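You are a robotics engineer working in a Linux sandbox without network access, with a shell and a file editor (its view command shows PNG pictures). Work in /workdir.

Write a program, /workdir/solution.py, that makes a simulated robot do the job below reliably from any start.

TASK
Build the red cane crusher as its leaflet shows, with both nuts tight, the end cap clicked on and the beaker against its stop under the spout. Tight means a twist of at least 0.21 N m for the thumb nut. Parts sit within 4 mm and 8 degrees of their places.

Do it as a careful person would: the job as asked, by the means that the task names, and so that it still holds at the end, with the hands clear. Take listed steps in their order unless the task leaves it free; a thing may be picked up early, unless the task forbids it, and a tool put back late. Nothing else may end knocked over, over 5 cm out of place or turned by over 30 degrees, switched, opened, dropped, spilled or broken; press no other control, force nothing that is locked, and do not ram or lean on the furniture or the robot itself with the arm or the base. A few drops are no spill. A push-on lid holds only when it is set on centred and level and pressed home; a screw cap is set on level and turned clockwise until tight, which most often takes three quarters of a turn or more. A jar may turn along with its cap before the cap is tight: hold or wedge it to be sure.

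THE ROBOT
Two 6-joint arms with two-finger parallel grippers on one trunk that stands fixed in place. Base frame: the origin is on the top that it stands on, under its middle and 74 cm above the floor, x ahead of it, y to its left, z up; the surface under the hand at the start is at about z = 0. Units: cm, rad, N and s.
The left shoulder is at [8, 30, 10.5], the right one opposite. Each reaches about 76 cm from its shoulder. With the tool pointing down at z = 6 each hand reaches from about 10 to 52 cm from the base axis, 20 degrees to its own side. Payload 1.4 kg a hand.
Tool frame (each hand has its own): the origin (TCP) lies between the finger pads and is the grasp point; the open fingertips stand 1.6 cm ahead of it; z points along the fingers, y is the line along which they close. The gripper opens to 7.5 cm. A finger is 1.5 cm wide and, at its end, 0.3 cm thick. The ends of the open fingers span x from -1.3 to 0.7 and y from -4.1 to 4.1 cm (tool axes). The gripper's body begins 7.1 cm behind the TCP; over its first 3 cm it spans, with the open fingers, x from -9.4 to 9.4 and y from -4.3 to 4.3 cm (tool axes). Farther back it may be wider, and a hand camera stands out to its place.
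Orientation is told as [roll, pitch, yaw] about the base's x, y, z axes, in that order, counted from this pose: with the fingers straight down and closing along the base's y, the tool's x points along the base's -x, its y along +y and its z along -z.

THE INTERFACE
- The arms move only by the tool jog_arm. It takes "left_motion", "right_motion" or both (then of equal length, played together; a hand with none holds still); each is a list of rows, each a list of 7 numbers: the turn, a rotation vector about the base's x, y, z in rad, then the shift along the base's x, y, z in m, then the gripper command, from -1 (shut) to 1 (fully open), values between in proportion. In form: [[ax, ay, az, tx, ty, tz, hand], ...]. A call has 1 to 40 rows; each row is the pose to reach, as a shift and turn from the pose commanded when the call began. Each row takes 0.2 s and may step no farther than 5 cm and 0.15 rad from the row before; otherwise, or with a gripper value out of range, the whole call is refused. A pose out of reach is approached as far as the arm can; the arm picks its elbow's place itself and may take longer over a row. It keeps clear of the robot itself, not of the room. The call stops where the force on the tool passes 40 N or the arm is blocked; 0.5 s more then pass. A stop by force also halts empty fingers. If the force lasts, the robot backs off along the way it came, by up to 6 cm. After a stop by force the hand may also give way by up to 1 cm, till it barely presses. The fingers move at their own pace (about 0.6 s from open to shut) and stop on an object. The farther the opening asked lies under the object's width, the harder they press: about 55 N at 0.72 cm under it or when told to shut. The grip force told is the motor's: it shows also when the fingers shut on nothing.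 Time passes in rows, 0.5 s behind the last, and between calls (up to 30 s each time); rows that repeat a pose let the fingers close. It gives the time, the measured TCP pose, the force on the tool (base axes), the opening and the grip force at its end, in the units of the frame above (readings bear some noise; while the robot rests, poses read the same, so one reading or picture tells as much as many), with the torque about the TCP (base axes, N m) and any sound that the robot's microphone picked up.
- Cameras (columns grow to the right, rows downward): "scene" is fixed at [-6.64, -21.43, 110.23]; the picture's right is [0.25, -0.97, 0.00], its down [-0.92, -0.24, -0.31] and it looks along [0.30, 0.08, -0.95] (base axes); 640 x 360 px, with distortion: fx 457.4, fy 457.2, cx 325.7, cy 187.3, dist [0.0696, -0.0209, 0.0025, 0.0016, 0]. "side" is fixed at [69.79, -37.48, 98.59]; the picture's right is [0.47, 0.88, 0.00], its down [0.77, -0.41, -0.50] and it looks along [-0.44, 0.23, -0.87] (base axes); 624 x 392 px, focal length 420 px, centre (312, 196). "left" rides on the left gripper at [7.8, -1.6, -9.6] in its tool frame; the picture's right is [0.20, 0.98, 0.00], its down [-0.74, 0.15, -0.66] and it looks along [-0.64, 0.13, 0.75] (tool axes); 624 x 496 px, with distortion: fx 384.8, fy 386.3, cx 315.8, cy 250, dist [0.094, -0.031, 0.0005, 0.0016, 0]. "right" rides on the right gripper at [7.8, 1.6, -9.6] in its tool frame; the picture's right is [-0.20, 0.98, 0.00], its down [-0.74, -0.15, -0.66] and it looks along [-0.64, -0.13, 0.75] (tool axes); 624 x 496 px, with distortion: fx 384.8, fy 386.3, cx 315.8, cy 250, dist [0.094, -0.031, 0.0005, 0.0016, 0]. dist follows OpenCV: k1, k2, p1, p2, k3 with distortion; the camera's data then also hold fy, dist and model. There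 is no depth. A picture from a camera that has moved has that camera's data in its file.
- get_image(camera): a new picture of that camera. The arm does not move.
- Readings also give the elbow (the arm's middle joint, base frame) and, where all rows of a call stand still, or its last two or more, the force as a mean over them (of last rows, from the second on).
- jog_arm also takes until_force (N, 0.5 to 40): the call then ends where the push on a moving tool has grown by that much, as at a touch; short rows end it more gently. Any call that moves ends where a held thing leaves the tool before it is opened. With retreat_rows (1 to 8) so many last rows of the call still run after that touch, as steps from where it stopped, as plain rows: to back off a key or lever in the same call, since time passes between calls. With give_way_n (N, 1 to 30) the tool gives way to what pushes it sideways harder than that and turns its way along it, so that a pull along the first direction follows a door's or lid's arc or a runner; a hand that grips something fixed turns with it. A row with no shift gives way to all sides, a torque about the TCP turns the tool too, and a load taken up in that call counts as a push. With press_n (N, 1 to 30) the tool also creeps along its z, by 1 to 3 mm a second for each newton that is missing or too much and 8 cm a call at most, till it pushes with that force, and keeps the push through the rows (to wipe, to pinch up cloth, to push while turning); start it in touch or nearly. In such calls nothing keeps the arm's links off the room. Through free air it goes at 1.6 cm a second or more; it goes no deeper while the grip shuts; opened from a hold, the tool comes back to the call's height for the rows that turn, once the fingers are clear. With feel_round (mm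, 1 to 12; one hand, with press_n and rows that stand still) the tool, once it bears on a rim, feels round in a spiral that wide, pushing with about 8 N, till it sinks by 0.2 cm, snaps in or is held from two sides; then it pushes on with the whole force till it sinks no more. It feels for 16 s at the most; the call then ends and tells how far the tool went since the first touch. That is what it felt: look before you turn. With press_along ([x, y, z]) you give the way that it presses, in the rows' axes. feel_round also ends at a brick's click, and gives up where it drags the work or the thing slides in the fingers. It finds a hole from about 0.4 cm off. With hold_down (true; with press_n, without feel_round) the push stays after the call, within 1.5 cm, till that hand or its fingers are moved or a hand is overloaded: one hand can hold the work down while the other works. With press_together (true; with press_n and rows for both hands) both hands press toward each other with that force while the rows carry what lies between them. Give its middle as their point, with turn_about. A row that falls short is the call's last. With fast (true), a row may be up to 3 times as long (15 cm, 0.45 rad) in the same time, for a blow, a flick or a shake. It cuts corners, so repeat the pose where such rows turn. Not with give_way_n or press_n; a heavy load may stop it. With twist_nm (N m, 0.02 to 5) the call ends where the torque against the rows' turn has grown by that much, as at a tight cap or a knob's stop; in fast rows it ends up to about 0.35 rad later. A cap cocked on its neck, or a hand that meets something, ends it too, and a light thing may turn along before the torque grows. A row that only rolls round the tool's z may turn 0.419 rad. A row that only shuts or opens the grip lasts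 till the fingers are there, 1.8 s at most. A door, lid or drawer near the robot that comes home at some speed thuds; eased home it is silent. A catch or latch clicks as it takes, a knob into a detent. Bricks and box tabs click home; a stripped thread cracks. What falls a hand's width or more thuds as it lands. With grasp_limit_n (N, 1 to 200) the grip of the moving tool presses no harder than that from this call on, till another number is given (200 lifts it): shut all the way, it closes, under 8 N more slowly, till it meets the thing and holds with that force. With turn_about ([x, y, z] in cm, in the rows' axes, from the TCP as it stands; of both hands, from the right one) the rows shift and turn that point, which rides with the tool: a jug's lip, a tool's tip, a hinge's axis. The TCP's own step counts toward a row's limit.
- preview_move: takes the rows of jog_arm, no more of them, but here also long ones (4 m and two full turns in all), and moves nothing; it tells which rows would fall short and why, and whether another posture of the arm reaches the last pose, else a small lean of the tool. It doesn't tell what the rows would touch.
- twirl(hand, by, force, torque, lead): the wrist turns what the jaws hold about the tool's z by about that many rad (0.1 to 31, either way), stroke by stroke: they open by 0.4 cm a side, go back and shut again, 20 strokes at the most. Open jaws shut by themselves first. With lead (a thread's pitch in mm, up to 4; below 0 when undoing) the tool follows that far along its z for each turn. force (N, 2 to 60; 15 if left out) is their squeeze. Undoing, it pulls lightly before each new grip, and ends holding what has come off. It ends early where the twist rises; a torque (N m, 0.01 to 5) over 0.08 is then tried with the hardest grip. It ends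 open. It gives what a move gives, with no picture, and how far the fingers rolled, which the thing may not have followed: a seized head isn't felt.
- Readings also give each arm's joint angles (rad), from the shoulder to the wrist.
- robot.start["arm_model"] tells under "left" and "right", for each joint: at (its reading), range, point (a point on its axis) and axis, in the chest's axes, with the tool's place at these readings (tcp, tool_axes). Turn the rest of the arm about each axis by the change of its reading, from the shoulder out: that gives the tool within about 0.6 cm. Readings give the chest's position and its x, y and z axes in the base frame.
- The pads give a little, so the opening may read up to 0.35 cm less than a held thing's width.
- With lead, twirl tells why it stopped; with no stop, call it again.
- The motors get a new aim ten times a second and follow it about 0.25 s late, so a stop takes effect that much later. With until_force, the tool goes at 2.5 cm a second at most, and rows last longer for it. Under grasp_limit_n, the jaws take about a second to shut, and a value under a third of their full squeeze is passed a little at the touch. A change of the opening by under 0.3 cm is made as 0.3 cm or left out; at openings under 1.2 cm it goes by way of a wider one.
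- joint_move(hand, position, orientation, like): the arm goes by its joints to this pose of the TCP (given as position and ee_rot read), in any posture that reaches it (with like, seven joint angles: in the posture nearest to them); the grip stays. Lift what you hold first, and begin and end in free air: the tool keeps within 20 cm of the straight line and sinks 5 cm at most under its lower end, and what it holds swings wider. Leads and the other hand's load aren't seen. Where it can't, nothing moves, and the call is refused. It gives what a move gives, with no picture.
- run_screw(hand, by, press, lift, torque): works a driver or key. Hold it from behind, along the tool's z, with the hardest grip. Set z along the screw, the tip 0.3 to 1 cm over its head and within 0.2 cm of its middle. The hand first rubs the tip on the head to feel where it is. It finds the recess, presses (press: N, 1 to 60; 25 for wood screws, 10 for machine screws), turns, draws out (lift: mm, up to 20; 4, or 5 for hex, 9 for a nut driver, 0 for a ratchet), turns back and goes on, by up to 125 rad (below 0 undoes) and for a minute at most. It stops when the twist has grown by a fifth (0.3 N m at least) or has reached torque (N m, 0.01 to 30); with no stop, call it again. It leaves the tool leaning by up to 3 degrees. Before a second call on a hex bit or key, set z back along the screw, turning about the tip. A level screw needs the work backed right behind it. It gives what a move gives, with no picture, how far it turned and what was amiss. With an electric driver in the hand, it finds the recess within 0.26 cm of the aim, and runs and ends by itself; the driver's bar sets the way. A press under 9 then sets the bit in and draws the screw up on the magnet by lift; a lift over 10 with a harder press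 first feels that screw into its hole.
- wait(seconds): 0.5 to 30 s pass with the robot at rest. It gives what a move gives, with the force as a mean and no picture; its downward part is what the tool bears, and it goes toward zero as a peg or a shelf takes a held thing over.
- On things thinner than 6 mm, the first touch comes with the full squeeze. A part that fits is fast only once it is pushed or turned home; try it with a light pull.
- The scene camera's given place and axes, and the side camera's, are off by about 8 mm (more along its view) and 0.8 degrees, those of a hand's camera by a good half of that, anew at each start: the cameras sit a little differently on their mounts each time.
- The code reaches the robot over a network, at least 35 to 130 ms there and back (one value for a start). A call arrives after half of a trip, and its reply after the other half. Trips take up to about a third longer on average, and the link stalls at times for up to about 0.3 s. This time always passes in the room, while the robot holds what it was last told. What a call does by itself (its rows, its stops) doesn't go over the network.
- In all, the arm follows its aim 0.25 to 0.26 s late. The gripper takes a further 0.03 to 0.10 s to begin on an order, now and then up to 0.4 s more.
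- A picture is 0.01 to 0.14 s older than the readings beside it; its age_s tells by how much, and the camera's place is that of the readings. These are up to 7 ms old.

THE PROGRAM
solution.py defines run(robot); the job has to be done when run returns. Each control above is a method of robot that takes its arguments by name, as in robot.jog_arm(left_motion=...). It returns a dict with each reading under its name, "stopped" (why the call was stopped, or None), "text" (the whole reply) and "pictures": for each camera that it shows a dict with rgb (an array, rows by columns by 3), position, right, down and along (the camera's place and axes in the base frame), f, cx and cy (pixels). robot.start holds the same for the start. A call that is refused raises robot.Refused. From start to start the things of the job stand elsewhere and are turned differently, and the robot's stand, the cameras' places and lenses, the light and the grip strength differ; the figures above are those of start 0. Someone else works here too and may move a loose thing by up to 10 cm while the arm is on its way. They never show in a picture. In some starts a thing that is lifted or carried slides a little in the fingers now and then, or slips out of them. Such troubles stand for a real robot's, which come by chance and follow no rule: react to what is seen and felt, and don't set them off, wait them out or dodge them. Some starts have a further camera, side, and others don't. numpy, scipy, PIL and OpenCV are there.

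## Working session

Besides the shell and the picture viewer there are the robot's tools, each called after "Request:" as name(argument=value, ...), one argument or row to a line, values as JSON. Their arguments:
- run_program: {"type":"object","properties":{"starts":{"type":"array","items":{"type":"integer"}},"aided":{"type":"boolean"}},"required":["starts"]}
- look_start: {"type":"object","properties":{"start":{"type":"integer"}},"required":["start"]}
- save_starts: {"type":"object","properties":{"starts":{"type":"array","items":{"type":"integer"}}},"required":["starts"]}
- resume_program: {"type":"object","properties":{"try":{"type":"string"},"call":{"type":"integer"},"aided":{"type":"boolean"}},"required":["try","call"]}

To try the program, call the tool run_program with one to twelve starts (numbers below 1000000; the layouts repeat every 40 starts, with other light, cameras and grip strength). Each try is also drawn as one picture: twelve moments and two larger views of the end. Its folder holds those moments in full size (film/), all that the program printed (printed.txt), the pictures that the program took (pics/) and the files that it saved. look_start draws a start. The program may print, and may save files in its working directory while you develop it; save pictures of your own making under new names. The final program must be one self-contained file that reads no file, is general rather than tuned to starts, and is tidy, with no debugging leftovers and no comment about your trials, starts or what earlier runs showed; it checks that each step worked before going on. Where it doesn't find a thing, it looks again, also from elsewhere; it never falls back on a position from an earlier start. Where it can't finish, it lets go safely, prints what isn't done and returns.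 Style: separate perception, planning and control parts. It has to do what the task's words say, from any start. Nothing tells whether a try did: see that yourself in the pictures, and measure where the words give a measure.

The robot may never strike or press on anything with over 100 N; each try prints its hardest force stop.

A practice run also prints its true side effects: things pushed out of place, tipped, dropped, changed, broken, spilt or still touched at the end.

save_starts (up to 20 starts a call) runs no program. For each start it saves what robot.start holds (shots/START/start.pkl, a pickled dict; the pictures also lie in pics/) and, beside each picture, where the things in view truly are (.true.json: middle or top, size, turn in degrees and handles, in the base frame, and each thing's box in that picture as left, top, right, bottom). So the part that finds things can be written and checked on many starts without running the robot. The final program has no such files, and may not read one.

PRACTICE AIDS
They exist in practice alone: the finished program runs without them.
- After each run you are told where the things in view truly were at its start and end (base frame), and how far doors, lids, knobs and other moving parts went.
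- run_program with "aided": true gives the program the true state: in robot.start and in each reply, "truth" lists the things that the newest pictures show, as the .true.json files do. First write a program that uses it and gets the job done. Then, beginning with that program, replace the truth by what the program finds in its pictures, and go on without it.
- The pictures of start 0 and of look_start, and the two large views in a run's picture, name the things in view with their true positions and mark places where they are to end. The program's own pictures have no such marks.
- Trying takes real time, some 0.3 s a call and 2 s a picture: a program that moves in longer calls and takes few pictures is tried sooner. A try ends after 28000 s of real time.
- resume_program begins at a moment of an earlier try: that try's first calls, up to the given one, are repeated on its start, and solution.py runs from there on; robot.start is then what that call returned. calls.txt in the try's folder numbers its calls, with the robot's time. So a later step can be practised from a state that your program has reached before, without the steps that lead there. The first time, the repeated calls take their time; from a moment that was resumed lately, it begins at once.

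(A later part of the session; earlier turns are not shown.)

View /workdir/tmp/a.png

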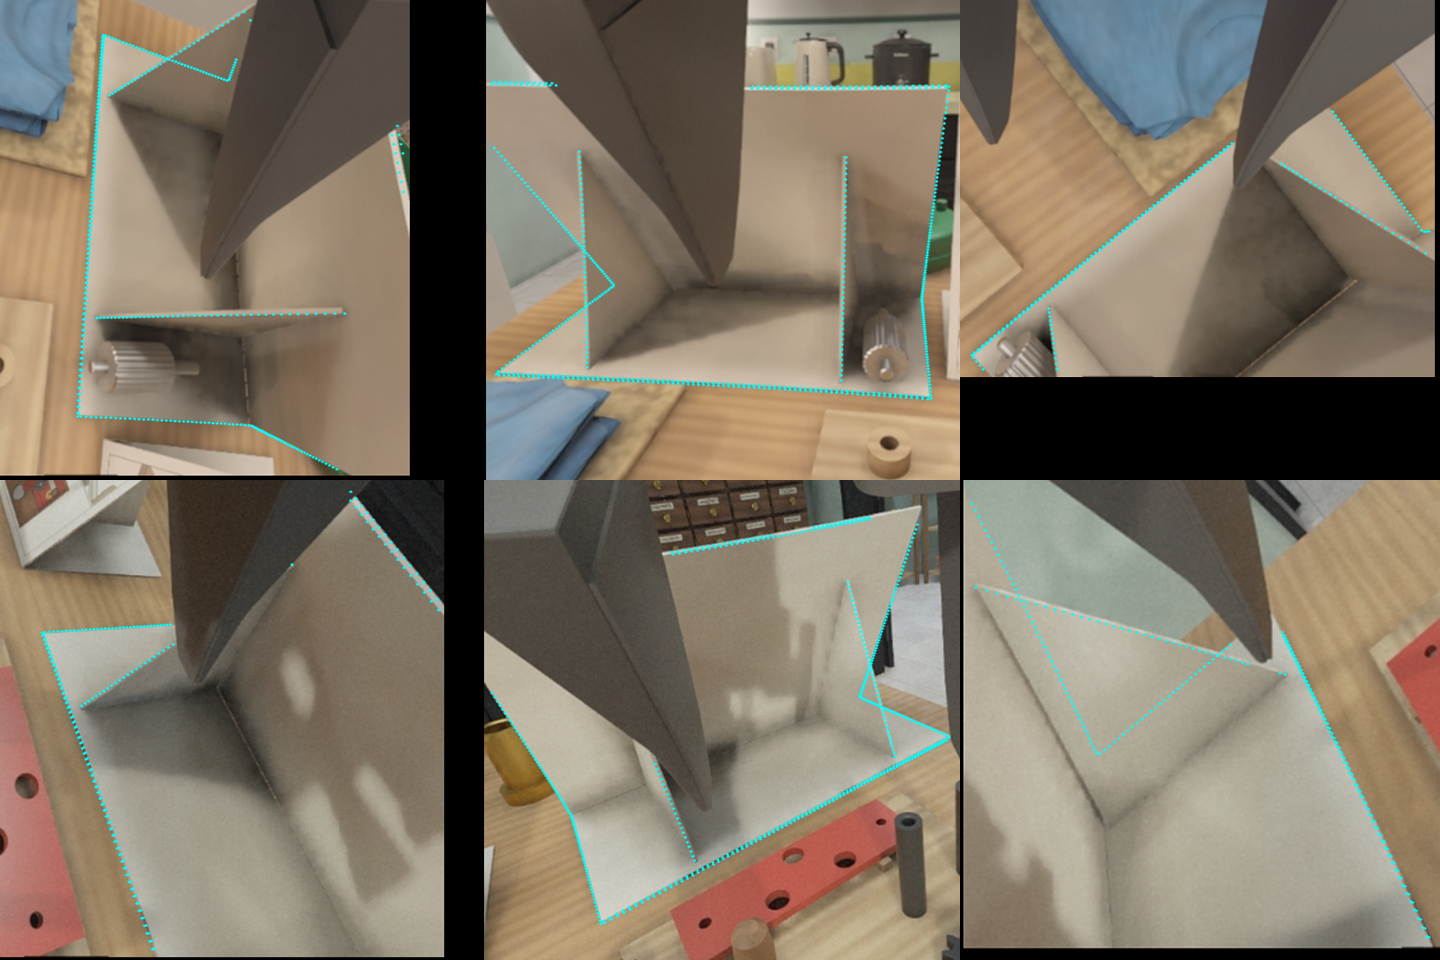

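```bash
cd /workdir; cat > tmp/ed2.py <<'E'
import sys;sys.path.insert(0,'dev')
from sub import *
sub('c_','CARD_LEAN = 25.3 * DEG','CARD_LEAN, SHEET_DEPTH = 30 * DEG, 19.7')
between('c_','    card, sheet = block(','''    return Shape([card, sheet]''','''    card = block((0, 0.3), (-21.1, 21.1), (0, 30.6)).moved(lean)
    sheet = block((0, SHEET_DEPTH), (-21.1, 21.1), (0, 0.25))
    tip, top = np.array([18.6, 0, 0.25]), carry(lean, (0.3, 0, 24.2))
    slope = pose(tip, rot_onto(Z, unit(top - tip)))
    pieces = [(slope, (-13, 0), (-1, 9)), (slope, (-6.9, 0), (9, 15)), (slope, (-2, 0), (15, 20)), (lean, (0, 5), (3, 19))]
    gussets = [block(xs, (y - 0.15, y + 0.15), zs).moved(at) for y in (-12.7, 12.7) for at, xs, zs in pieces]
''')
sub('f_','x < (7 if in_nook else 18)','x < (9 if in_nook else SHEET_DEPTH + 0.8)')
sub('f_','(17.2 if turn else 0)','(SHEET_DEPTH if turn else 0)')
sub('f_','block((-0.5, 18), (-27, 27), (0, 27))','block((-0.5, SHEET_DEPTH), (-27, 27), (0, 27))')
for f in ('dev/lib.py','dev/devrun.py'):
    sub(f,"S.stands=[(STAND,Frame(a,None)) for a in d['stands']]","S.stands=[(STAND,Frame(a@pose((-2.5*(k>0)*('v2' not in d),0,0)),None)) for k,a in enumerate(d['stands'])]")
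sub('dev/devrun.py',"st=dict(values=","st=dict(v2=1,values=")
sub('dev/devrun.py',"pickle.dump(dict(values=","pickle.dump(dict(v2=1,values=")
sub('tmp/q6.py',"dict(cams=","dict(v2=1,cams=")
E
python3 tmp/ed2.py; (python3 tmp/q6.py 027_start0 024_start0 027_start18 025_start14 027_start31 025_start24 > tmp/o1.txt 2>&1 & python3 tmp/q6.py 027_start12 027_start22 024_start18 027_start20 025_start13 025_start17 > tmp/o2.txt 2>&1; wait); cat tmp/o1.txt tmp/o2.txt | grep -v card | cut -c1-100 | sed 's/   */ /g' | paste - - - - - | cut -c1-220
```

```text
027_start0	 stand [50.36 1.49] -1.49 0.72 from [50.3 2.83] -1.5	 stand [69.09 49.85] -179.87 0.75 from [49. 49.34] 0.0	 stand [ 69.34 -44.41] -179.75 0.63 from [ 49.5 -43.66] 0.0	 clutter 6 boards 2 32 s
024_start0	 stand [50.27 1.47] -1.49 0.74 from [50.3 2.84] -1.5	 stand [69.06 49.87] -179.92 0.79 from [49. 48.85] 0.0	 stand [ 69.22 -44.41] -179.87 0.62 from [ 49.5 -43.65] 0.0	 clutter 6 boards 2 33 s
027_start18	 stand [49.05 -4.93] -3.63 0.85 from [48.5 -6.98] -4.0	 stand [67.7 38.59] 179.55 0.78 from [48. 38.92] 0.0	 stand [ 66.83 -55.35] 179.29 0.73 from [ 47. -53.58] 0.0	 clutter 4 boards 2 31 s
025_start14	 stand [48.1 12.35] -2.78 0.81 from [47.9 12.82] -2.5	 stand [67.31 60.26] -179.52 0.78 from [47.5 58.73] 0.0	 stand [ 67.76 -33.99] -179.77 0.85 from [ 48. -35.27] 0.0	 clutter 6 boards 2 35 s
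027_start31	 stand [48.86 -0.65] 1.23 0.79 from [48.65 2.85] 1.0	 stand [68.74 49.66] 179.66 0.81 from [49. 49.38] 0.0	 stand [ 68.21 -44.62] 179.2 0.79 from [ 48.5 -43.12] 0.0	 clutter 6 boards 2 39 s
025_start24	 stand [47.68 -0.14] 0.67 0.76 from [47.3 0.31] 1.0	 stand [67.26 50.13] 179.79 0.61 from [47.5 47.85] 0.0	 stand [ 66.88 -44.6 ] -179.89 0.66 from [ 47. -47.15] 0.0	 clutter 4 boards 2 35 s
027_start12	 stand [47. 40.74] -0.25 0.72 from [46.55 37.59] -0.5	 stand [64.01 84.57] 179.59 0.81 from [44. 84.06] 0.0	 stand [63.84 -9.72] -179.99 0.87 from [44. -8.94] 0.0	 clutter 6 boards 2 33 s
027_start22	 stand [44.15 35.38] 4.12 0.65 from [43.87 36.38] 5.0	 stand [63.59 83.66] 179.59 0.61 from [44. 83.41] 0.0	 stand [63.11 -9.96] 179.8 0.64 from [43.5 -9.09] 0.0	 clutter 6 boards 2 37 s
024_start18	 stand [49.06 -4.95] -3.65 0.87 from [48.5 -7.01] -3.5	 stand [67.78 38.68] 179.5 0.83 from [48. 39.89] 0.0	 stand [ 66.82 -55.55] 179.29 0.81 from [ 47. -53.11] 0.0	 clutter 4 boards 2 32 s
027_start20	 stand [48.9 5.49] 2.49 0.75 from [48.8 6.39] 2.0	 stand [67.57 55.39] -179.47 0.7 from [48. 52.93] 0.0	 stand [ 68.34 -38.92] -179.84 0.72 from [ 48.5 -40.07] 0.0	 clutter 6 boards 2 34 s
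025_start13	 stand [48.66 20.35] -2.43 0.83 from [48.5 21.39] -2.5	 stand [69.16 68.92] 179.8 0.56 from [49.5 67.83] 0.0	 stand [ 69.18 -25.09] -179.94 0.78 from [ 49.5 -25.17] 0.0	 clutter 6 boards 2 40 s
025_start17	 stand [47.4 -7.8] -0.59 0.78 from [47. -6.28] -1.0	 stand [67.2 40.02] -179.61 0.78 from [47.5 40.17] 0.0	 stand [ 68.18 -53.53] 179.21 0.78 from [ 48.5 -52.83] 0.0	 clutter 4 boards 2 37 s
```

```bash
cd /workdir; cat > tmp/q11.py <<'E'
exec(open('dev/lib.py').read())
S,P=runall('027_start18',0,160);print(truth_in('027_start18',S,'roll'))
x=np.array([53.7,21.8,2.4]);V=best_views(P,x,2.0,5,S.screens());print([(p.n,p.eye().round()) for p in V])
ims=[];
for k in (None,6,2):
  for p in V:
    px,d=p.project(x);size=300;kk=size/2/(9*p.focal[0]/d);A=np.array([[-kk,0,size/2+kk*px[0]],[0,-kk,size/2+kk*px[1]]])
    src=(255*(p.rgb[:,:,::-1]/255.)**0.8).astype(np.uint8) if k is None else cv2.cvtColor(tints_of(p,S.wood)[k],cv2.COLOR_GRAY2BGR)
    ims.append(cv2.warpAffine(src,A,(size,size),flags=cv2.INTER_CUBIC))
mont(ims,5,'tmp/a.png',1)
E
python3 tmp/q11.py; grep -n "inspect\|^ok\|missing" runs/027_start18/log.txt | sed -n 1,42p | cut -c1-90 | tail -22
```

```text
[(array([34.45,  5.8 ,  8.41]), 0, 9.0), (array([53.73, 21.77,  2.41]), 90, -86.0), (array([19.73, 10.86,  6.91]), 0, 78.0), (array([34.34,  5.71, 10.91]), 0, 8.0), (array([ 27.54, -11.88,  18.81]), 1, 0.0), (array([ 27.64, -11.88,  18.81]), 1, 0.0), (array([ 27.64, -11.88,  15.61]), 0, 0.0), (array([19.53, 10.86,  9.51]), 0, 78.0), (array([ 29.07, -16.01,  17.3 ]), 1, 27.0), (array([ 29.06, -16.11,  14.1 ]), 0, 26.0)]
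[(145, array([44., 18., 25.])), (141, array([33., 27., 18.])), (139, array([32., 15., 15.])), (67, array([25., 14., 32.])), (61, array([31., 22., 38.]))]
21:ok gear [ 38.03 -33.75   1.86] 312 0.86 21
22:inspect [ 47.88 -23.26   3.3 ] 59 3 crank 136.63 0.76
23:inspect [49.53  4.46  3.3 ] 61 3 crank 99.58 0.65
24:inspect [ 20.82 -19.96   2.3 ] 64 3 bush -13.38 0.33
25:inspect [49.86 12.05  3.3 ] 66 3 crank 136.32 0.72
26:inspect [ 25.44 -22.6    2.3 ] 66 3 bush 16.0 0.5
27:inspect [50.19 24.92  2.3 ] 69 3 short roll -1.67 0.39
28:inspect [ 28.08 -36.13   2.3 ] 70 3 crank 375.2 1.03
29:ok crank [ 29.09 -38.09   4.5 ] 375 1.03 0
30:inspect [ 52.17 -44.05   2.3 ] 73 4 short roll -25.77 0.34
31:inspect [25.77 -7.09  2.5 ] 76 3 short roll -16.67 0.34
32:inspect [ 47.88 -16.99   3.3 ] 77 3 short roll 98.88 0.92
33:inspect [51.84 22.94  2.5 ] 77 4 short roll -13.16 0.36
34:inspect [ 46.23 -18.97   2.5 ] 77 4 short roll 24.97 0.45
35:inspect [47.88  9.08  2.5 ] 77 4 short roll 42.85 0.48
36:inspect [  3.  -42.4   2.3] 80 3 short roll 23.84 0.45
37:inspect [ 22.8  -16.99   2.5 ] 80 3 short roll 11.87 0.56
38:inspect [16.2  18.65  2.5 ] 83 4 short roll -74.0 0.19
39:inspect [43.59 -2.53  0.9 ] 107 4 bush 143.68 0.84
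40:inspect [ 20.82 -19.69   2.3 ] 107 3 bush -12.5 0.34
41:inspect [ 25.77 -22.     2.3 ] 107 3 bush 15.93 0.5
42:inspect [49.86 11.    2.3 ] 107 4 short roll 89.82 0.64
```

View /workdir/tmp/a.png

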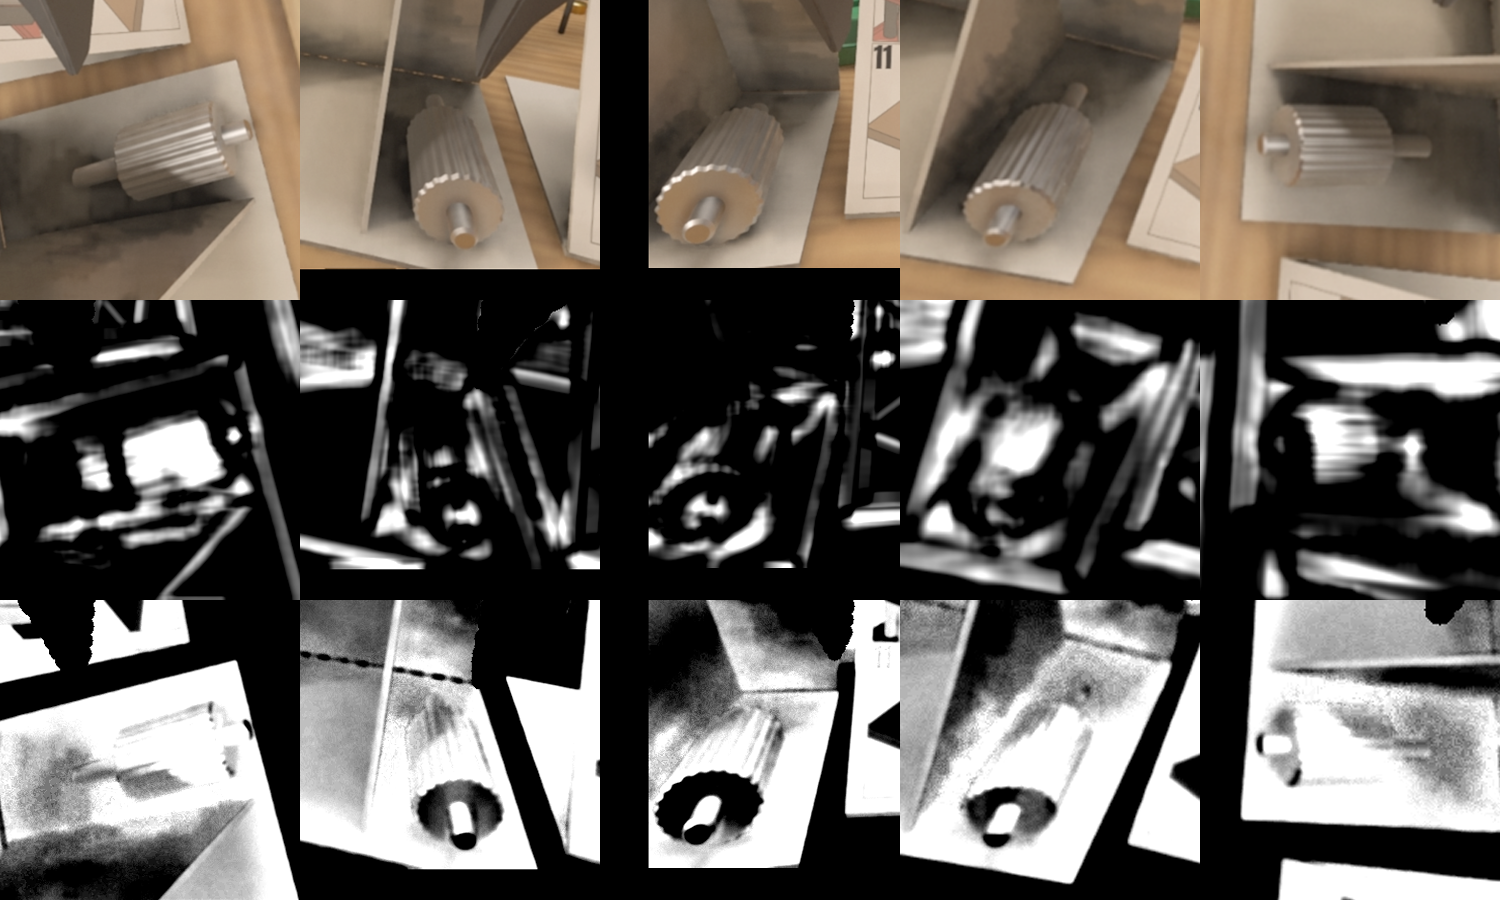

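```bash
cd /workdir; cat > tmp/ed3.py <<'E'
import sys;sys.path.insert(0,'dev')
from sub import *
sub('c_','''ROLLS = (SHORT_ROLL, LONG_ROLL)
''','''ROLLS = (SHORT_ROLL, LONG_ROLL)
RIBS = Shape([tube(2.1, 1.9, 7.0, smooth=True)], pitch=0.3,
             lines=[(2.1 * out + 1.9 * Z, 2.1 * out + 7 * Z, out) for out in heading(np.arange(18) * np.pi / 9)])
''')
sub('c_','''        rows = np.concatenate([edge for solid in fine if not solid.smooth for edge in self._edges_of(solid)])
''','''        rows = [edge for solid in fine if not solid.smooth for edge in self._edges_of(solid)]
        rows = np.concatenate([np.zeros((0, 10))] + rows)
''')
sub('f_','''    does, weighed like an edge of the ring's length."""''','''    does, weighed like an edge of the ring's length. A roll's ribs count too."""''')
sub('f_','''    return (own / (area + 5) - near / (rim + 5)) * rim * np.float32(step ** 2 / 25)
''','''    ribs, weight = Outline(picture, RIBS, Frame(at, None)).scores(reach, step) if kind in ROLLS else (0, 0)
    return (own / (area + 5) - near / (rim + 5)) * rim * np.float32(step ** 2 / 25) + ribs - np.float32(0.15 * weight)
''')
E
python3 tmp/ed3.py; cat > tmp/q3.py <<'E'
exec(open('dev/lib.py').read())
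rows=[]
for run,hi,spots in (('027_start18',80,[(50.19,24.92,2.3),(51.84,22.94,2.5),(53.7,21.8,2.4),(47.88,-16.99,3.3),(47.88,9.08,2.5),(22.8,-17,2.5),(49.86,11,2.3),(52.17,-44,2.3)]),('027_start18',160,[(50.19,24.92,2.3),(51.84,22.94,2.5),(53.7,21.8,2.4)]),('027_start0',180,[(47.22,9.76,2.5),(47.55,4.15,2.5),(48.5,8.5,2.2)])):
    S,P=runall(run,0,hi);G=unpack_scene(pickle.load(open(f'tmp/G{run}.pkl','rb')));S.stands=G.stands;S.clutter=G.clutter
    for sp in spots:
        sp=np.array(sp);t0=time.time()
        V=best_views(P,sp,2.0,5,S.screens())
        m=identify(S,P,sp,[SHORT_ROLL],False)
        rb=[Outline(p,RIBS,m.part.frame).scores(0) for p in V]
        print(run,sp,[p.n for p in V],m.part.middle().round(1),m.part.frame.at[:3,2].round(2),round(m.evidence),round(m.fit,2),has_room(S,m.part),'%.1f'%(time.time()-t0),np.array([s[0,0]/(w+1) for s,w in rb]))
E
python3 tmp/q3.py
```

```text
027_start18 [50.19 24.92  2.3 ] [61, 67, 63, 9, 69] [52.6 24.6  3.3] [-0.95  0.06 -0.29] 86 0.6 True 2.1 [0.5  0.45 0.47 0.32 0.31]
027_start18 [51.84 22.94  2.5 ] [67, 61, 63, 9, 69] [53.7 22.2  2.2] [ 1.    0.06 -0.02] 205 0.85 True 2.0 [0.49 0.48 0.41 0.49 0.46]
027_start18 [53.7 21.8  2.4] [67, 61, 9, 69, 63] [53.6 22.2  2.2] [ 1.    0.06 -0.02] 221 0.88 True 2.2 [0.49 0.47 0.48 0.48 0.52]
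027_start18 [ 47.88 -16.99   3.3 ] [35, 31, 27, 25, 7] [ 46.6 -17.2   1.1] [-0.06 -1.   -0.01] 38 0.47 True 2.1 [0.37 0.36 0.37 0.36 0.35]
027_start18 [47.88  9.08  2.5 ] [67, 63, 69, 23, 25] [51.8  8.6  1.3] [-0.06 -1.   -0.  ] 117 1.25 False 2.0 [0.34 0.35 0.36 0.34 0.31]
027_start18 [ 22.8 -17.    2.5] [21, 17, 15, 33, 19] [ 22.4 -15.5   2.9] [ 0.92 -0.37 -0.15] -70 0.15 True 1.9 [0.29 0.39 0.11 0.05 0.07]
027_start18 [49.86 11.    2.3 ] [67, 63, 69, 25, 23] [52.2 11.6  1.1] [-0.09 -0.99  0.04] 116 1.25 False 2.1 [0.26 0.24 0.28 0.25 0.3 ]
027_start18 [ 52.17 -44.     2.3 ] [43, 41, 37, 31, 35] [ 48.8 -47.    1.8] [-0.06 -1.    0.05] 18 0.43 True 1.8 [0.24 0.22 0.12 0.17 0.41]
027_start18 [50.19 24.92  2.3 ] [141, 145, 143, 127, 61] [53.3 22.2  2.4] [ 1.    0.06 -0.02] 269 0.81 True 2.0 [0.45 0.47 0.4  0.53 0.51]
027_start18 [51.84 22.94  2.5 ] [145, 141, 139, 67, 61] [53.5 22.2  2.2] [ 1.    0.06 -0.02] 262 0.75 True 2.2 [0.45 0.36 0.27 0.52 0.49]
027_start18 [53.7 21.8  2.4] [145, 141, 139, 67, 61] [53.3 22.2  2.4] [ 1.    0.06 -0.01] 247 0.73 True 2.0 [0.49 0.4  0.24 0.48 0.49]
027_start0 [47.22  9.76  2.5 ] [139, 137, 141, 62, 64] [48.7  8.5  2.1] [-0.09 -1.    0.  ] 574 1.28 True 2.1 [0.6  0.59 0.59 0.61 0.64]
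027_start0 [47.55  4.15  2.5 ] [173, 141, 116, 137, 146] [48.7  8.7  2. ] [-0.08 -1.   -0.02] 378 1.06 True 2.2 [0.59 0.69 0.18 0.64 0.4 ]
027_start0 [48.5  8.5  2.2] [139, 137, 141, 173, 146] [48.6  8.5  2.1] [-0.1  -0.99  0.02] 445 1.11 True 2.1 [0.68 0.61 0.65 0.58 0.37]
```

```bash
cd /workdir; cat > tmp/q12.py <<'E'
exec(open('dev/lib.py').read())
for run in sys.argv[1:]:
    S,P,M=loadG(run);t0=time.time();y=S.base.frame.at[1,3];spots=find_plain_parts(S,P,(3,60),(y-58,y+62));s=int(run.split('start')[1])
    n=len(S.parts);k=0
    for sign,spot in spots:
        kinds=kinds_at(S,sign,spot)
        if kinds and k<20:
            k+=1;m=max(identify(S,P,spot,kinds,u) for u in (True,False))
            if m.part: large=m.part.kind.shape.size>4;accept(S,m,.86,130 if large else 60) or accept(S,m,.7,145+30*large)
    ref=unpack_scene(pickle.load(open(f'runs/{run}/scene.pkl','rb')));G=S.base.frame.at@inverse(ref.base.frame.at)
    odd=[f'{p.kind.name}@{p.middle().round()}' for p in S.parts if not any(r.kind is p.kind and norm(carry(G,r.middle())-p.middle())<1 for r in ref.parts)]
    print(run,n,len(S.parts),k,'missing',[k.name for k in S.missing()],'new',odd,'%.0f s'%(time.time()-t0),flush=True)
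E
(python3 tmp/q12.py 027_start0 027_start18 025_start14 027_start31 025_start24 > tmp/o1.txt 2>&1 & python3 tmp/q12.py 027_start12 027_start22 027_start20 025_start13 025_start17 > tmp/o2.txt 2>&1; wait); cat tmp/o1.txt tmp/o2.txt | cut -c1-200; cat fk.sh
```

```text
Still running in the background as job /tmp/bash_jobs.1000/69156c913d39 (pid 6849).
```

```bash
cat /tmp/bash_jobs.1000/69156c913d39/stdout
```

```text
027_start0 14 17 20 missing ['thumb nut', 'gear'] new ['bush@[44. 29.  2.]', 'short roll@[49.  8.  2.]'] 105 s
027_start18 14 16 20 missing ['bush', 'short roll', 'gear'] new [] 118 s
025_start14 14 18 20 missing ['thumb nut', 'gear'] new [] 100 s
027_start31 12 16 20 missing ['bush', 'gear'] new [] 121 s
025_start24 14 18 20 missing ['gear'] new ['short roll@[33.  1.  2.]', 'gear@[ 48. -12.   3.]'] 160 s
027_start12 16 20 4 missing [] new [] 52 s
027_start22 17 19 7 missing ['top plate'] new ['gear@[45. 24.  3.]'] 57 s
027_start20 14 17 20 missing ['gear'] new [] 124 s
025_start13 17 19 20 missing ['gear'] new [] 105 s
025_start17 13 17 20 missing ['gear'] new ['long roll@[38. 16.  8.]'] 136 s
#!/bin/bash
# fk.sh [starts] : offline planner harness on two cores
cd /workdir; L=${@:-$(ls tmp/G*.pkl | tr -dc '0-9\n' | sort -n)}
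echo $L | tr ' ' '\n' | MALLOC_TRIM_THRESHOLD_=300000000 MALLOC_MMAP_THRESHOLD_=300000000 xargs -P2 -n1 python3 dev/fake.py 2>&1 | sort -n | cut -c1-330
```

```bash
cd /workdir; for f in tmp/G0[0-9][0-9]_start*.pkl; do mv $f ${f/tmp\/G/tmp\/H}; done; sed -i "s#tmp/G{run}#tmp/H{run}#" dev/lib.py tmp/q3.py tmp/q6.py; ls tmp/G* | tr '\n' ' ' | cut -c1-200; cat > tmp/q13.py <<'E'
exec(open('dev/lib.py').read())
ims=[]
for run,x,kind in (('025_start24',(33,1,2),SHORT_ROLL),('025_start24',(48,-12,3),GEAR),('027_start22',(45,24,3),GEAR),('025_start17',(38,16,8),LONG_ROLL)):
    S,P,M=loadG(run);x=np.array(x,float);m=max(identify(S,P,x,[kind],u) for u in (True,False));V=best_views(P,x,2,4,S.screens());print(run,m.part.middle(),m.part.frame.at[:3,2],m.evidence,m.fit,[(t[0].round(),t[1]) for t in truth_in(run,S,kind.name)][:3])
    ims+=[draw(Outline(p,kind.shape,m.part.frame),260,1.6) for p in V]
mont(ims,4,'tmp/a.png',1)
E
python3 tmp/q13.py
```

```text
tmp/G0.pkl tmp/G1.pkl tmp/G10.pkl tmp/G11.pkl tmp/G12.pkl tmp/G13.pkl tmp/G14.pkl tmp/G15.pkl tmp/G16.pkl tmp/G17.pkl tmp/G18.pkl tmp/G19.pkl tmp/G2.pkl tmp/G20.pkl tmp/G21.pkl tmp/G22.pkl tmp/G23.pkl
025_start24 [32.72  0.53  1.98] [-0.02 -1.    0.01] 568.1648021247133 1.551309322971466 [(array([33., 32.,  7.]), 0), (array([33.,  0.,  2.]), 90)]
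025_start24 [ 48.02 -11.75   1.99] [0.88 0.01 0.47] 152.69964379609803 0.8104804469226075 [(array([ 26., -28.,   2.]), 0), (array([ 24., -39.,   2.]), 0)]
027_start22 [44.57 23.72  3.59] [0.92 0.07 0.39] 195.76105384292526 0.817783555983732 [(array([22.,  6.,  2.]), 0), (array([23., -2.,  2.]), 0), (array([22., -2.,  5.]), 1)]
025_start17 [38.1  15.92  8.5 ] [-0.    0.01  1.  ] 464.4827383589668 1.1283264286129129 [(array([38., 16.,  9.]), 0)]
```

View /workdir/tmp/a.png

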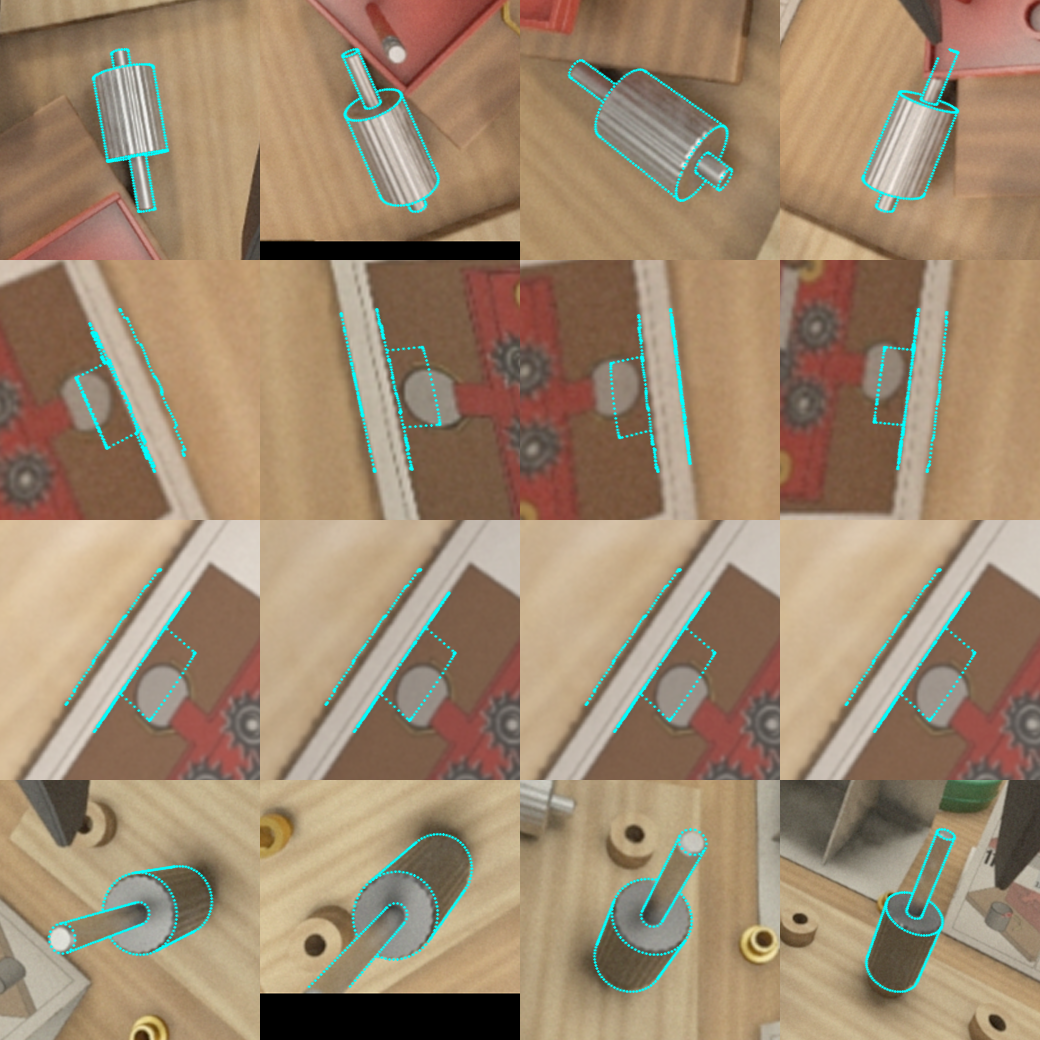

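```bash
cd /workdir; cat > tmp/ed4.py <<'E'
import sys;sys.path.insert(0,'dev')
from sub import *
sub('f_','''    inside = carry(part.frame.at, part.kind.balls[:, :3])
    return (part.kind in scene.missing() and inside[:, 2].min() > 0 and scene.is_open(part.middle(), True)
''','''    inside = carry(part.frame.at, part.kind.balls[:, :3])
    x, y, z = carry(inverse(scene.stands[0][1].at) @ part.frame.at, part.kind.corners).T
    return (part.kind in scene.missing() and inside[:, 2].min() > 0 and scene.is_open(part.middle(), True)
            and not np.any((x > z * np.tan(CARD_LEAN) + 0.3) & (np.abs(y) < 21))
''')
E
python3 tmp/ed4.py; sed -n 12,80p dev/fake.py | cut -c1-260
```

```text
    def read(s,h): return s.arms[h].read_joints(s.wish[h])
    def opening(s,h): return max(s.asked[h],s.width.get(h,0))
    def picture(s,h): s.pics+=1;return Picture(LENS,h,s.read(h),Frame(s.tool(h)@s.arms[h].mount(),None),[s.balls(e) for e in HANDS])
    def play(s,h,postures,openings=None,**k):
        if np.isnan(np.array(postures)).any(): raise Trouble('nan')
        if s.load[h]:
            P=s.arms[h].tool(np.r_[[s.wish[h]],postures])[:,:3,3]
            if not s.was: s.z0=P[0,2]
            L=norm(np.diff(P,axis=0));s.carried+=[L.sum(),L[P[1:,2]-s.z0>9].sum()]
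        s.was=any(s.load.values())
        s.wish[h]=np.array(postures[-1]);s.rows+=len(postures);s.calls+=1
        if openings is not None:
            s.asked[h]=float(np.ravel(openings)[-1])
            if s.asked[h]>s.width.get(h,0): s.width.pop(h,None)
        if s.push[h].any(): s.sounds.append('snap')
Driver=FakeDriver
def find_in_hand(part,picture,mount): part.frame.parent=picture.frame;return 1.
def find_crusher(scene,pictures,held=None): return {t:(1.,100) for t in [scene.base,held]+scene.parts}
def find_in_seat(scene,part,pictures): return part.frame.at
class Fake(Builder):
    def survey(s): pass
    def sighted(s,*a): return 1.
    def pinch(s,h,part,grip): s.drive.width[h]=grip.width-.1;return Builder.pinch(s,h,part,grip)
    def forget(s,part): pass
    def retrieve(s,k): pass
    def check_base(s): pass
Screwing.sight=lambda s:0.
def _t(s): s.arrive();s.nut.frame.at=pose((*s.nut.seat.place[:2],PLATE_TOP))
Screwing.tighten=_t
def scene_file(s):
    f=sorted(glob.glob(f'/workdir/runs/0[2-9][0-9]_start{s}/scene.pkl'))
    return f[-1] if f and (not '/023_' in f[-1] or not os.path.exists(f'/workdir/tmp/scene{s}.pkl')) else f'/workdir/tmp/scene{s}.pkl'
def fake(s):
    d=pickle.load(open(f'/workdir/tmp/G{s}.pkl','rb'));W=Fake(None);W.scene=unpack_scene(d);W.unseen=[];W.floor=0.
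    for h in HANDS: W.arms[h].values=d['values'][h].copy()
    return W
def force(W,seat):
    W.held.clear();W.drive.width.clear();W.drive.asked=dict.fromkeys(HANDS,7.5);W.drive.wish={h:PARK.copy() for h in HANDS}
    if not W.scene.fitted(seat):
        L=W.scene.loose(seat.kind)
        if sum(p.kind is seat.kind for p in W.scene.parts)<COUNTS[seat.kind]: L=[Part(seat.kind,None)];W.scene.parts+=L
        L[0].frame=Frame(W.scene.base.frame.at,None);L[0].sit(seat,W.scene.base)
if os.environ.get('NOLOW'): Space.low_way=lambda *a:None
def trial(s):
    W=fake(s);t=time.time();out=[];LOGS.clear()
    for k,seat in enumerate(SEATS):
        n=len(LOGS)
        try: W.persist(seat,4)
        except Trouble as e: out.append(f'FAIL {k}:{e}');force(W,seat)
        except Exception: out.append(traceback.format_exc()[-600:]);force(W,seat)
        else:
            T=[l[8:] for l in LOGS[n:] if l.startswith('TROUBLE')]
            if T: out.append(f'{k}:{T}')
    open(f'/workdir/tmp/fake{s}.log','w').write('\n'.join(LOGS))
    print(s,'legs',sum(l.startswith('LEG') for l in LOGS),'sim %.0f cpu %.0f carry %.0f high %.0f'%(W.drive.rows*.2+W.drive.calls*.6,time.time()-t,*W.drive.carried),*out,flush=True);return W
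if __name__=='__main__' and sys.argv[0].endswith('fake.py'):
    for s in sys.argv[1:]: trial(int(s))
```

```bash
cd /workdir; cat > tmp/q14.py <<'E'
exec(open('/workdir/dev/fake.py').read().replace("__name__=='__main__'","False"))
out=[]
for f in sorted(glob.glob('tmp/G*.pkl'),key=lambda f:int(f[5:-4])):
    s=int(f[5:-4]);W=fake(s)
    for seat in SEATS[:19]: force(W,seat)
    crank=W.scene.fitted(SEATS[17]);r=[]
    for turn in (-.3,.3):
        crank.frame.at=crank.seat.at(-turn);turns=turn_about(carry(W.scene.base.frame.at,crank.seat.place),rot_about(Z,np.linspace(0,turn,3)))
        try: leg=Handling(W.arms,W.scene,crank).turning_leg(turns@crank.frame.world());r.append('h' if leg.grip.point[0] else 'HUB')
        except Trouble: r.append('NONE')
    out.append(f'{s}:'+''.join(r))
print(*out)
E
python3 tmp/q14.py & (for s in 18 12 0; do python3 dev/fake.py $s | cut -c1-400; done); wait; grep "LEG [345] " tmp/fake18.log
```

```text
0:hh 1:hh 2:hh 3:hh 4:hh 5:hh 6:hh 7:hh 8:hh 9:hh 10:hh 11:hh 12:hh 13:hh 14:hh 15:hh 16:hh 17:hh 18:hh 19:hh 20:hh 21:hh 22:hh 23:hh 24:hh 25:hh 26:hh 27:hh 30:hh 34:hh 37:hh
18 legs 20 sim 739 cpu 75 carry 1220 high 711
12 legs 22 sim 830 cpu 104 carry 1349 high 814
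0 legs 23 sim 785 cpu 84 carry 1243 high 550
LEG 3 long roll right [34.33  5.97  8.4 ] 22.5 (0, 0, 12.0) False 2.13
LEG 4 short roll right [19.5  10.93  6.85] 15.0 (0, 0, 9.3) False 2.14
LEG 5 short roll left [53.7  21.73  2.39] -52.5 (0, 0, 10.6) False 20.43
```

```bash
cd /workdir; cat > tmp/q15.py <<'E'
exec(open('/workdir/dev/fake.py').read().replace("__name__=='__main__'","False"))
W=state_=None
S,values=ck_scene('027_start18/ck_*_s05');G=unpack_scene(pickle.load(open('tmp/H027_start18.pkl','rb')));S.stands=G.stands;S.clutter=G.clutter
for flip in (1,-1):
  for x in (53.7,55):
    W=Fake(None);S,values=ck_scene('027_start18/ck_*_s05');S.stands=G.stands;S.clutter=G.clutter;W.scene=S;W.unseen=[];W.floor=0.
    for h in HANDS: W.arms[h].values=values[h]
    S.parts=[p for p in S.parts if p.seat or p.kind is not SHORT_ROLL]
    S.parts.append(Part(SHORT_ROLL,Frame(SHORT_ROLL.resting(rot_onto(Z,unit(flip*np.array([1,.06,0]))),np.array([x,22.1,0]),.25),doubt(3*DEG,.2))));LOGS.clear()
    try: W.persist(SEATS[5],4)
    except Trouble as e: print('FAIL',e)
    print(flip,x,*[l for l in LOGS if l.startswith(('LEG','TROU','plan'))],sep='\n  ')
E
python3 tmp/q15.py
```

```text
1
  53.7
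  plan short roll 5.7 13.0
  LEG 5 short roll left [53.7  22.1   2.38] 127.5 (0, 0, 3.2) True 18.63
  plan short roll 1.6 2.8
  LEG 5 short roll right [32.    9.89  3.37] 60.0 (0, 0, 6.4) False 4.39
FAIL no hand can take the short roll up
1
  55
  TROUBLE no hand can take the short roll up
  TROUBLE no hand can take the short roll up
  TROUBLE no hand can take the short roll up
  TROUBLE no hand can take the short roll up
-1
  53.7
  plan short roll 13.7 6.8
  LEG 5 short roll left [53.7  22.1   2.39] -52.5 (0, 0, 10.6) False 20.46
-1
  55
  plan short roll 14.3 6.5
  LEG 5 short roll left [55.   22.1   2.39] -45.0 (0, 0, 10.6) False 20.8
```

```bash
cd /workdir; python3 - <<'E'
import sys;sys.path.insert(0,'dev');sys.path.insert(0,'tmp')
from truth import truth
import numpy as np
for s in range(40):
    T=truth(s);b=[t for t in T if t['name']=='crusher base'][0]
    r=[(t['name'][:5],np.round(t['centre'][:2],1).tolist(),round(t['yaw']+90)) for t in T if 'roll' in t['name'] and t['tilt']>45 and t['centre'][0]>46]
    if r: print(s,np.round(b['centre'][1]),*r)
from sub import *
sub('c_','''                   Grip((0, 0, 8.6), 1.18, effort=4.0), Grip((0, 0, 10.6), 1.18, effort=4.0)],''','''                   Grip((0, 0, 2.3), 4.28, 1.25, effort=8.0), Grip((0, 0, 8.6), 1.18, effort=4.0),
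                   Grip((0, 0, 10.6), 1.18, effort=4.0)],''')
E
sed -i 's/for flip in (1,-1)/for flip in (1,)/; s/for x in (53.7,55)/for x in (53.7,55,56,57)/' tmp/q15.py; python3 tmp/q15.py | grep -v "TROUBLE"
```

```text
0 -6.0 ('short', [47.6, 8.3], 85)
3 4.0 ('long ', [47.5, 35.2], -85)
5 -7.0 ('long ', [46.4, 12.7], 162)
14 3.0 ('short', [47.9, 31.1], 253)
15 -6.0 ('long ', [49.6, 24.6], 59)
18 -16.0 ('short', [54.1, 22.8], 4)
19 -6.0 ('long ', [48.9, 24.2], -78)
23 8.0 ('short', [48.5, 36.8], 88)
24 -9.0 ('long ', [46.6, 13.5], 91)
32 11.0 ('long ', [50.9, 44.1], 194)
36 13.0 ('short', [54.6, 50.4], 1)
38 3.0 ('short', [54.5, 44.6], 0)
1
  53.7
  plan short roll 5.7 13.0
  LEG 5 short roll left [53.7  22.1   2.38] 127.5 (0, 0, 3.2) True 18.63
  plan short roll 1.6 2.8
  LEG 5 short roll right [32.    9.89  3.37] 60.0 (0, 0, 6.4) False 4.39
1
  55
  plan short roll 9.7 15.0
  LEG 5 short roll left [55.   22.1   2.38] 127.5 (0, 0, 2.3) True 24.69
  plan short roll 1.6 2.8
  LEG 5 short roll right [32.    9.89  3.37] 60.0 (0, 0, 6.4) False 4.39
FAIL no hand can take the short roll up
1
  56
FAIL no hand can take the short roll up
1
  57
```

```bash
cd /workdir; cat tmp/e5.py; ./mk.sh tmp/e5.py; df -h /workdir | tail -1
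```

```text
def run(robot): full(robot)
/dev/vda        252G  5.9G   76G   8% /
```

```bash
cd /workdir; ls runs | tail -3; tail -2 solution.py | cut -c1-150; python3 -m py_compile solution.py && echo ok; diff <(cat src/*.py) <(sed -n "2,$(( $(cat src/*.py | wc -l) + 1 ))p" solution.py) | wc -l
```

```text
027_start28
027_start29
027_start31
log=devlog;cv2.setNumThreads(1);np.set_printoptions(precision=2,suppress=True,linewidth=200)
def run(robot): full(robot)
ok
0
```

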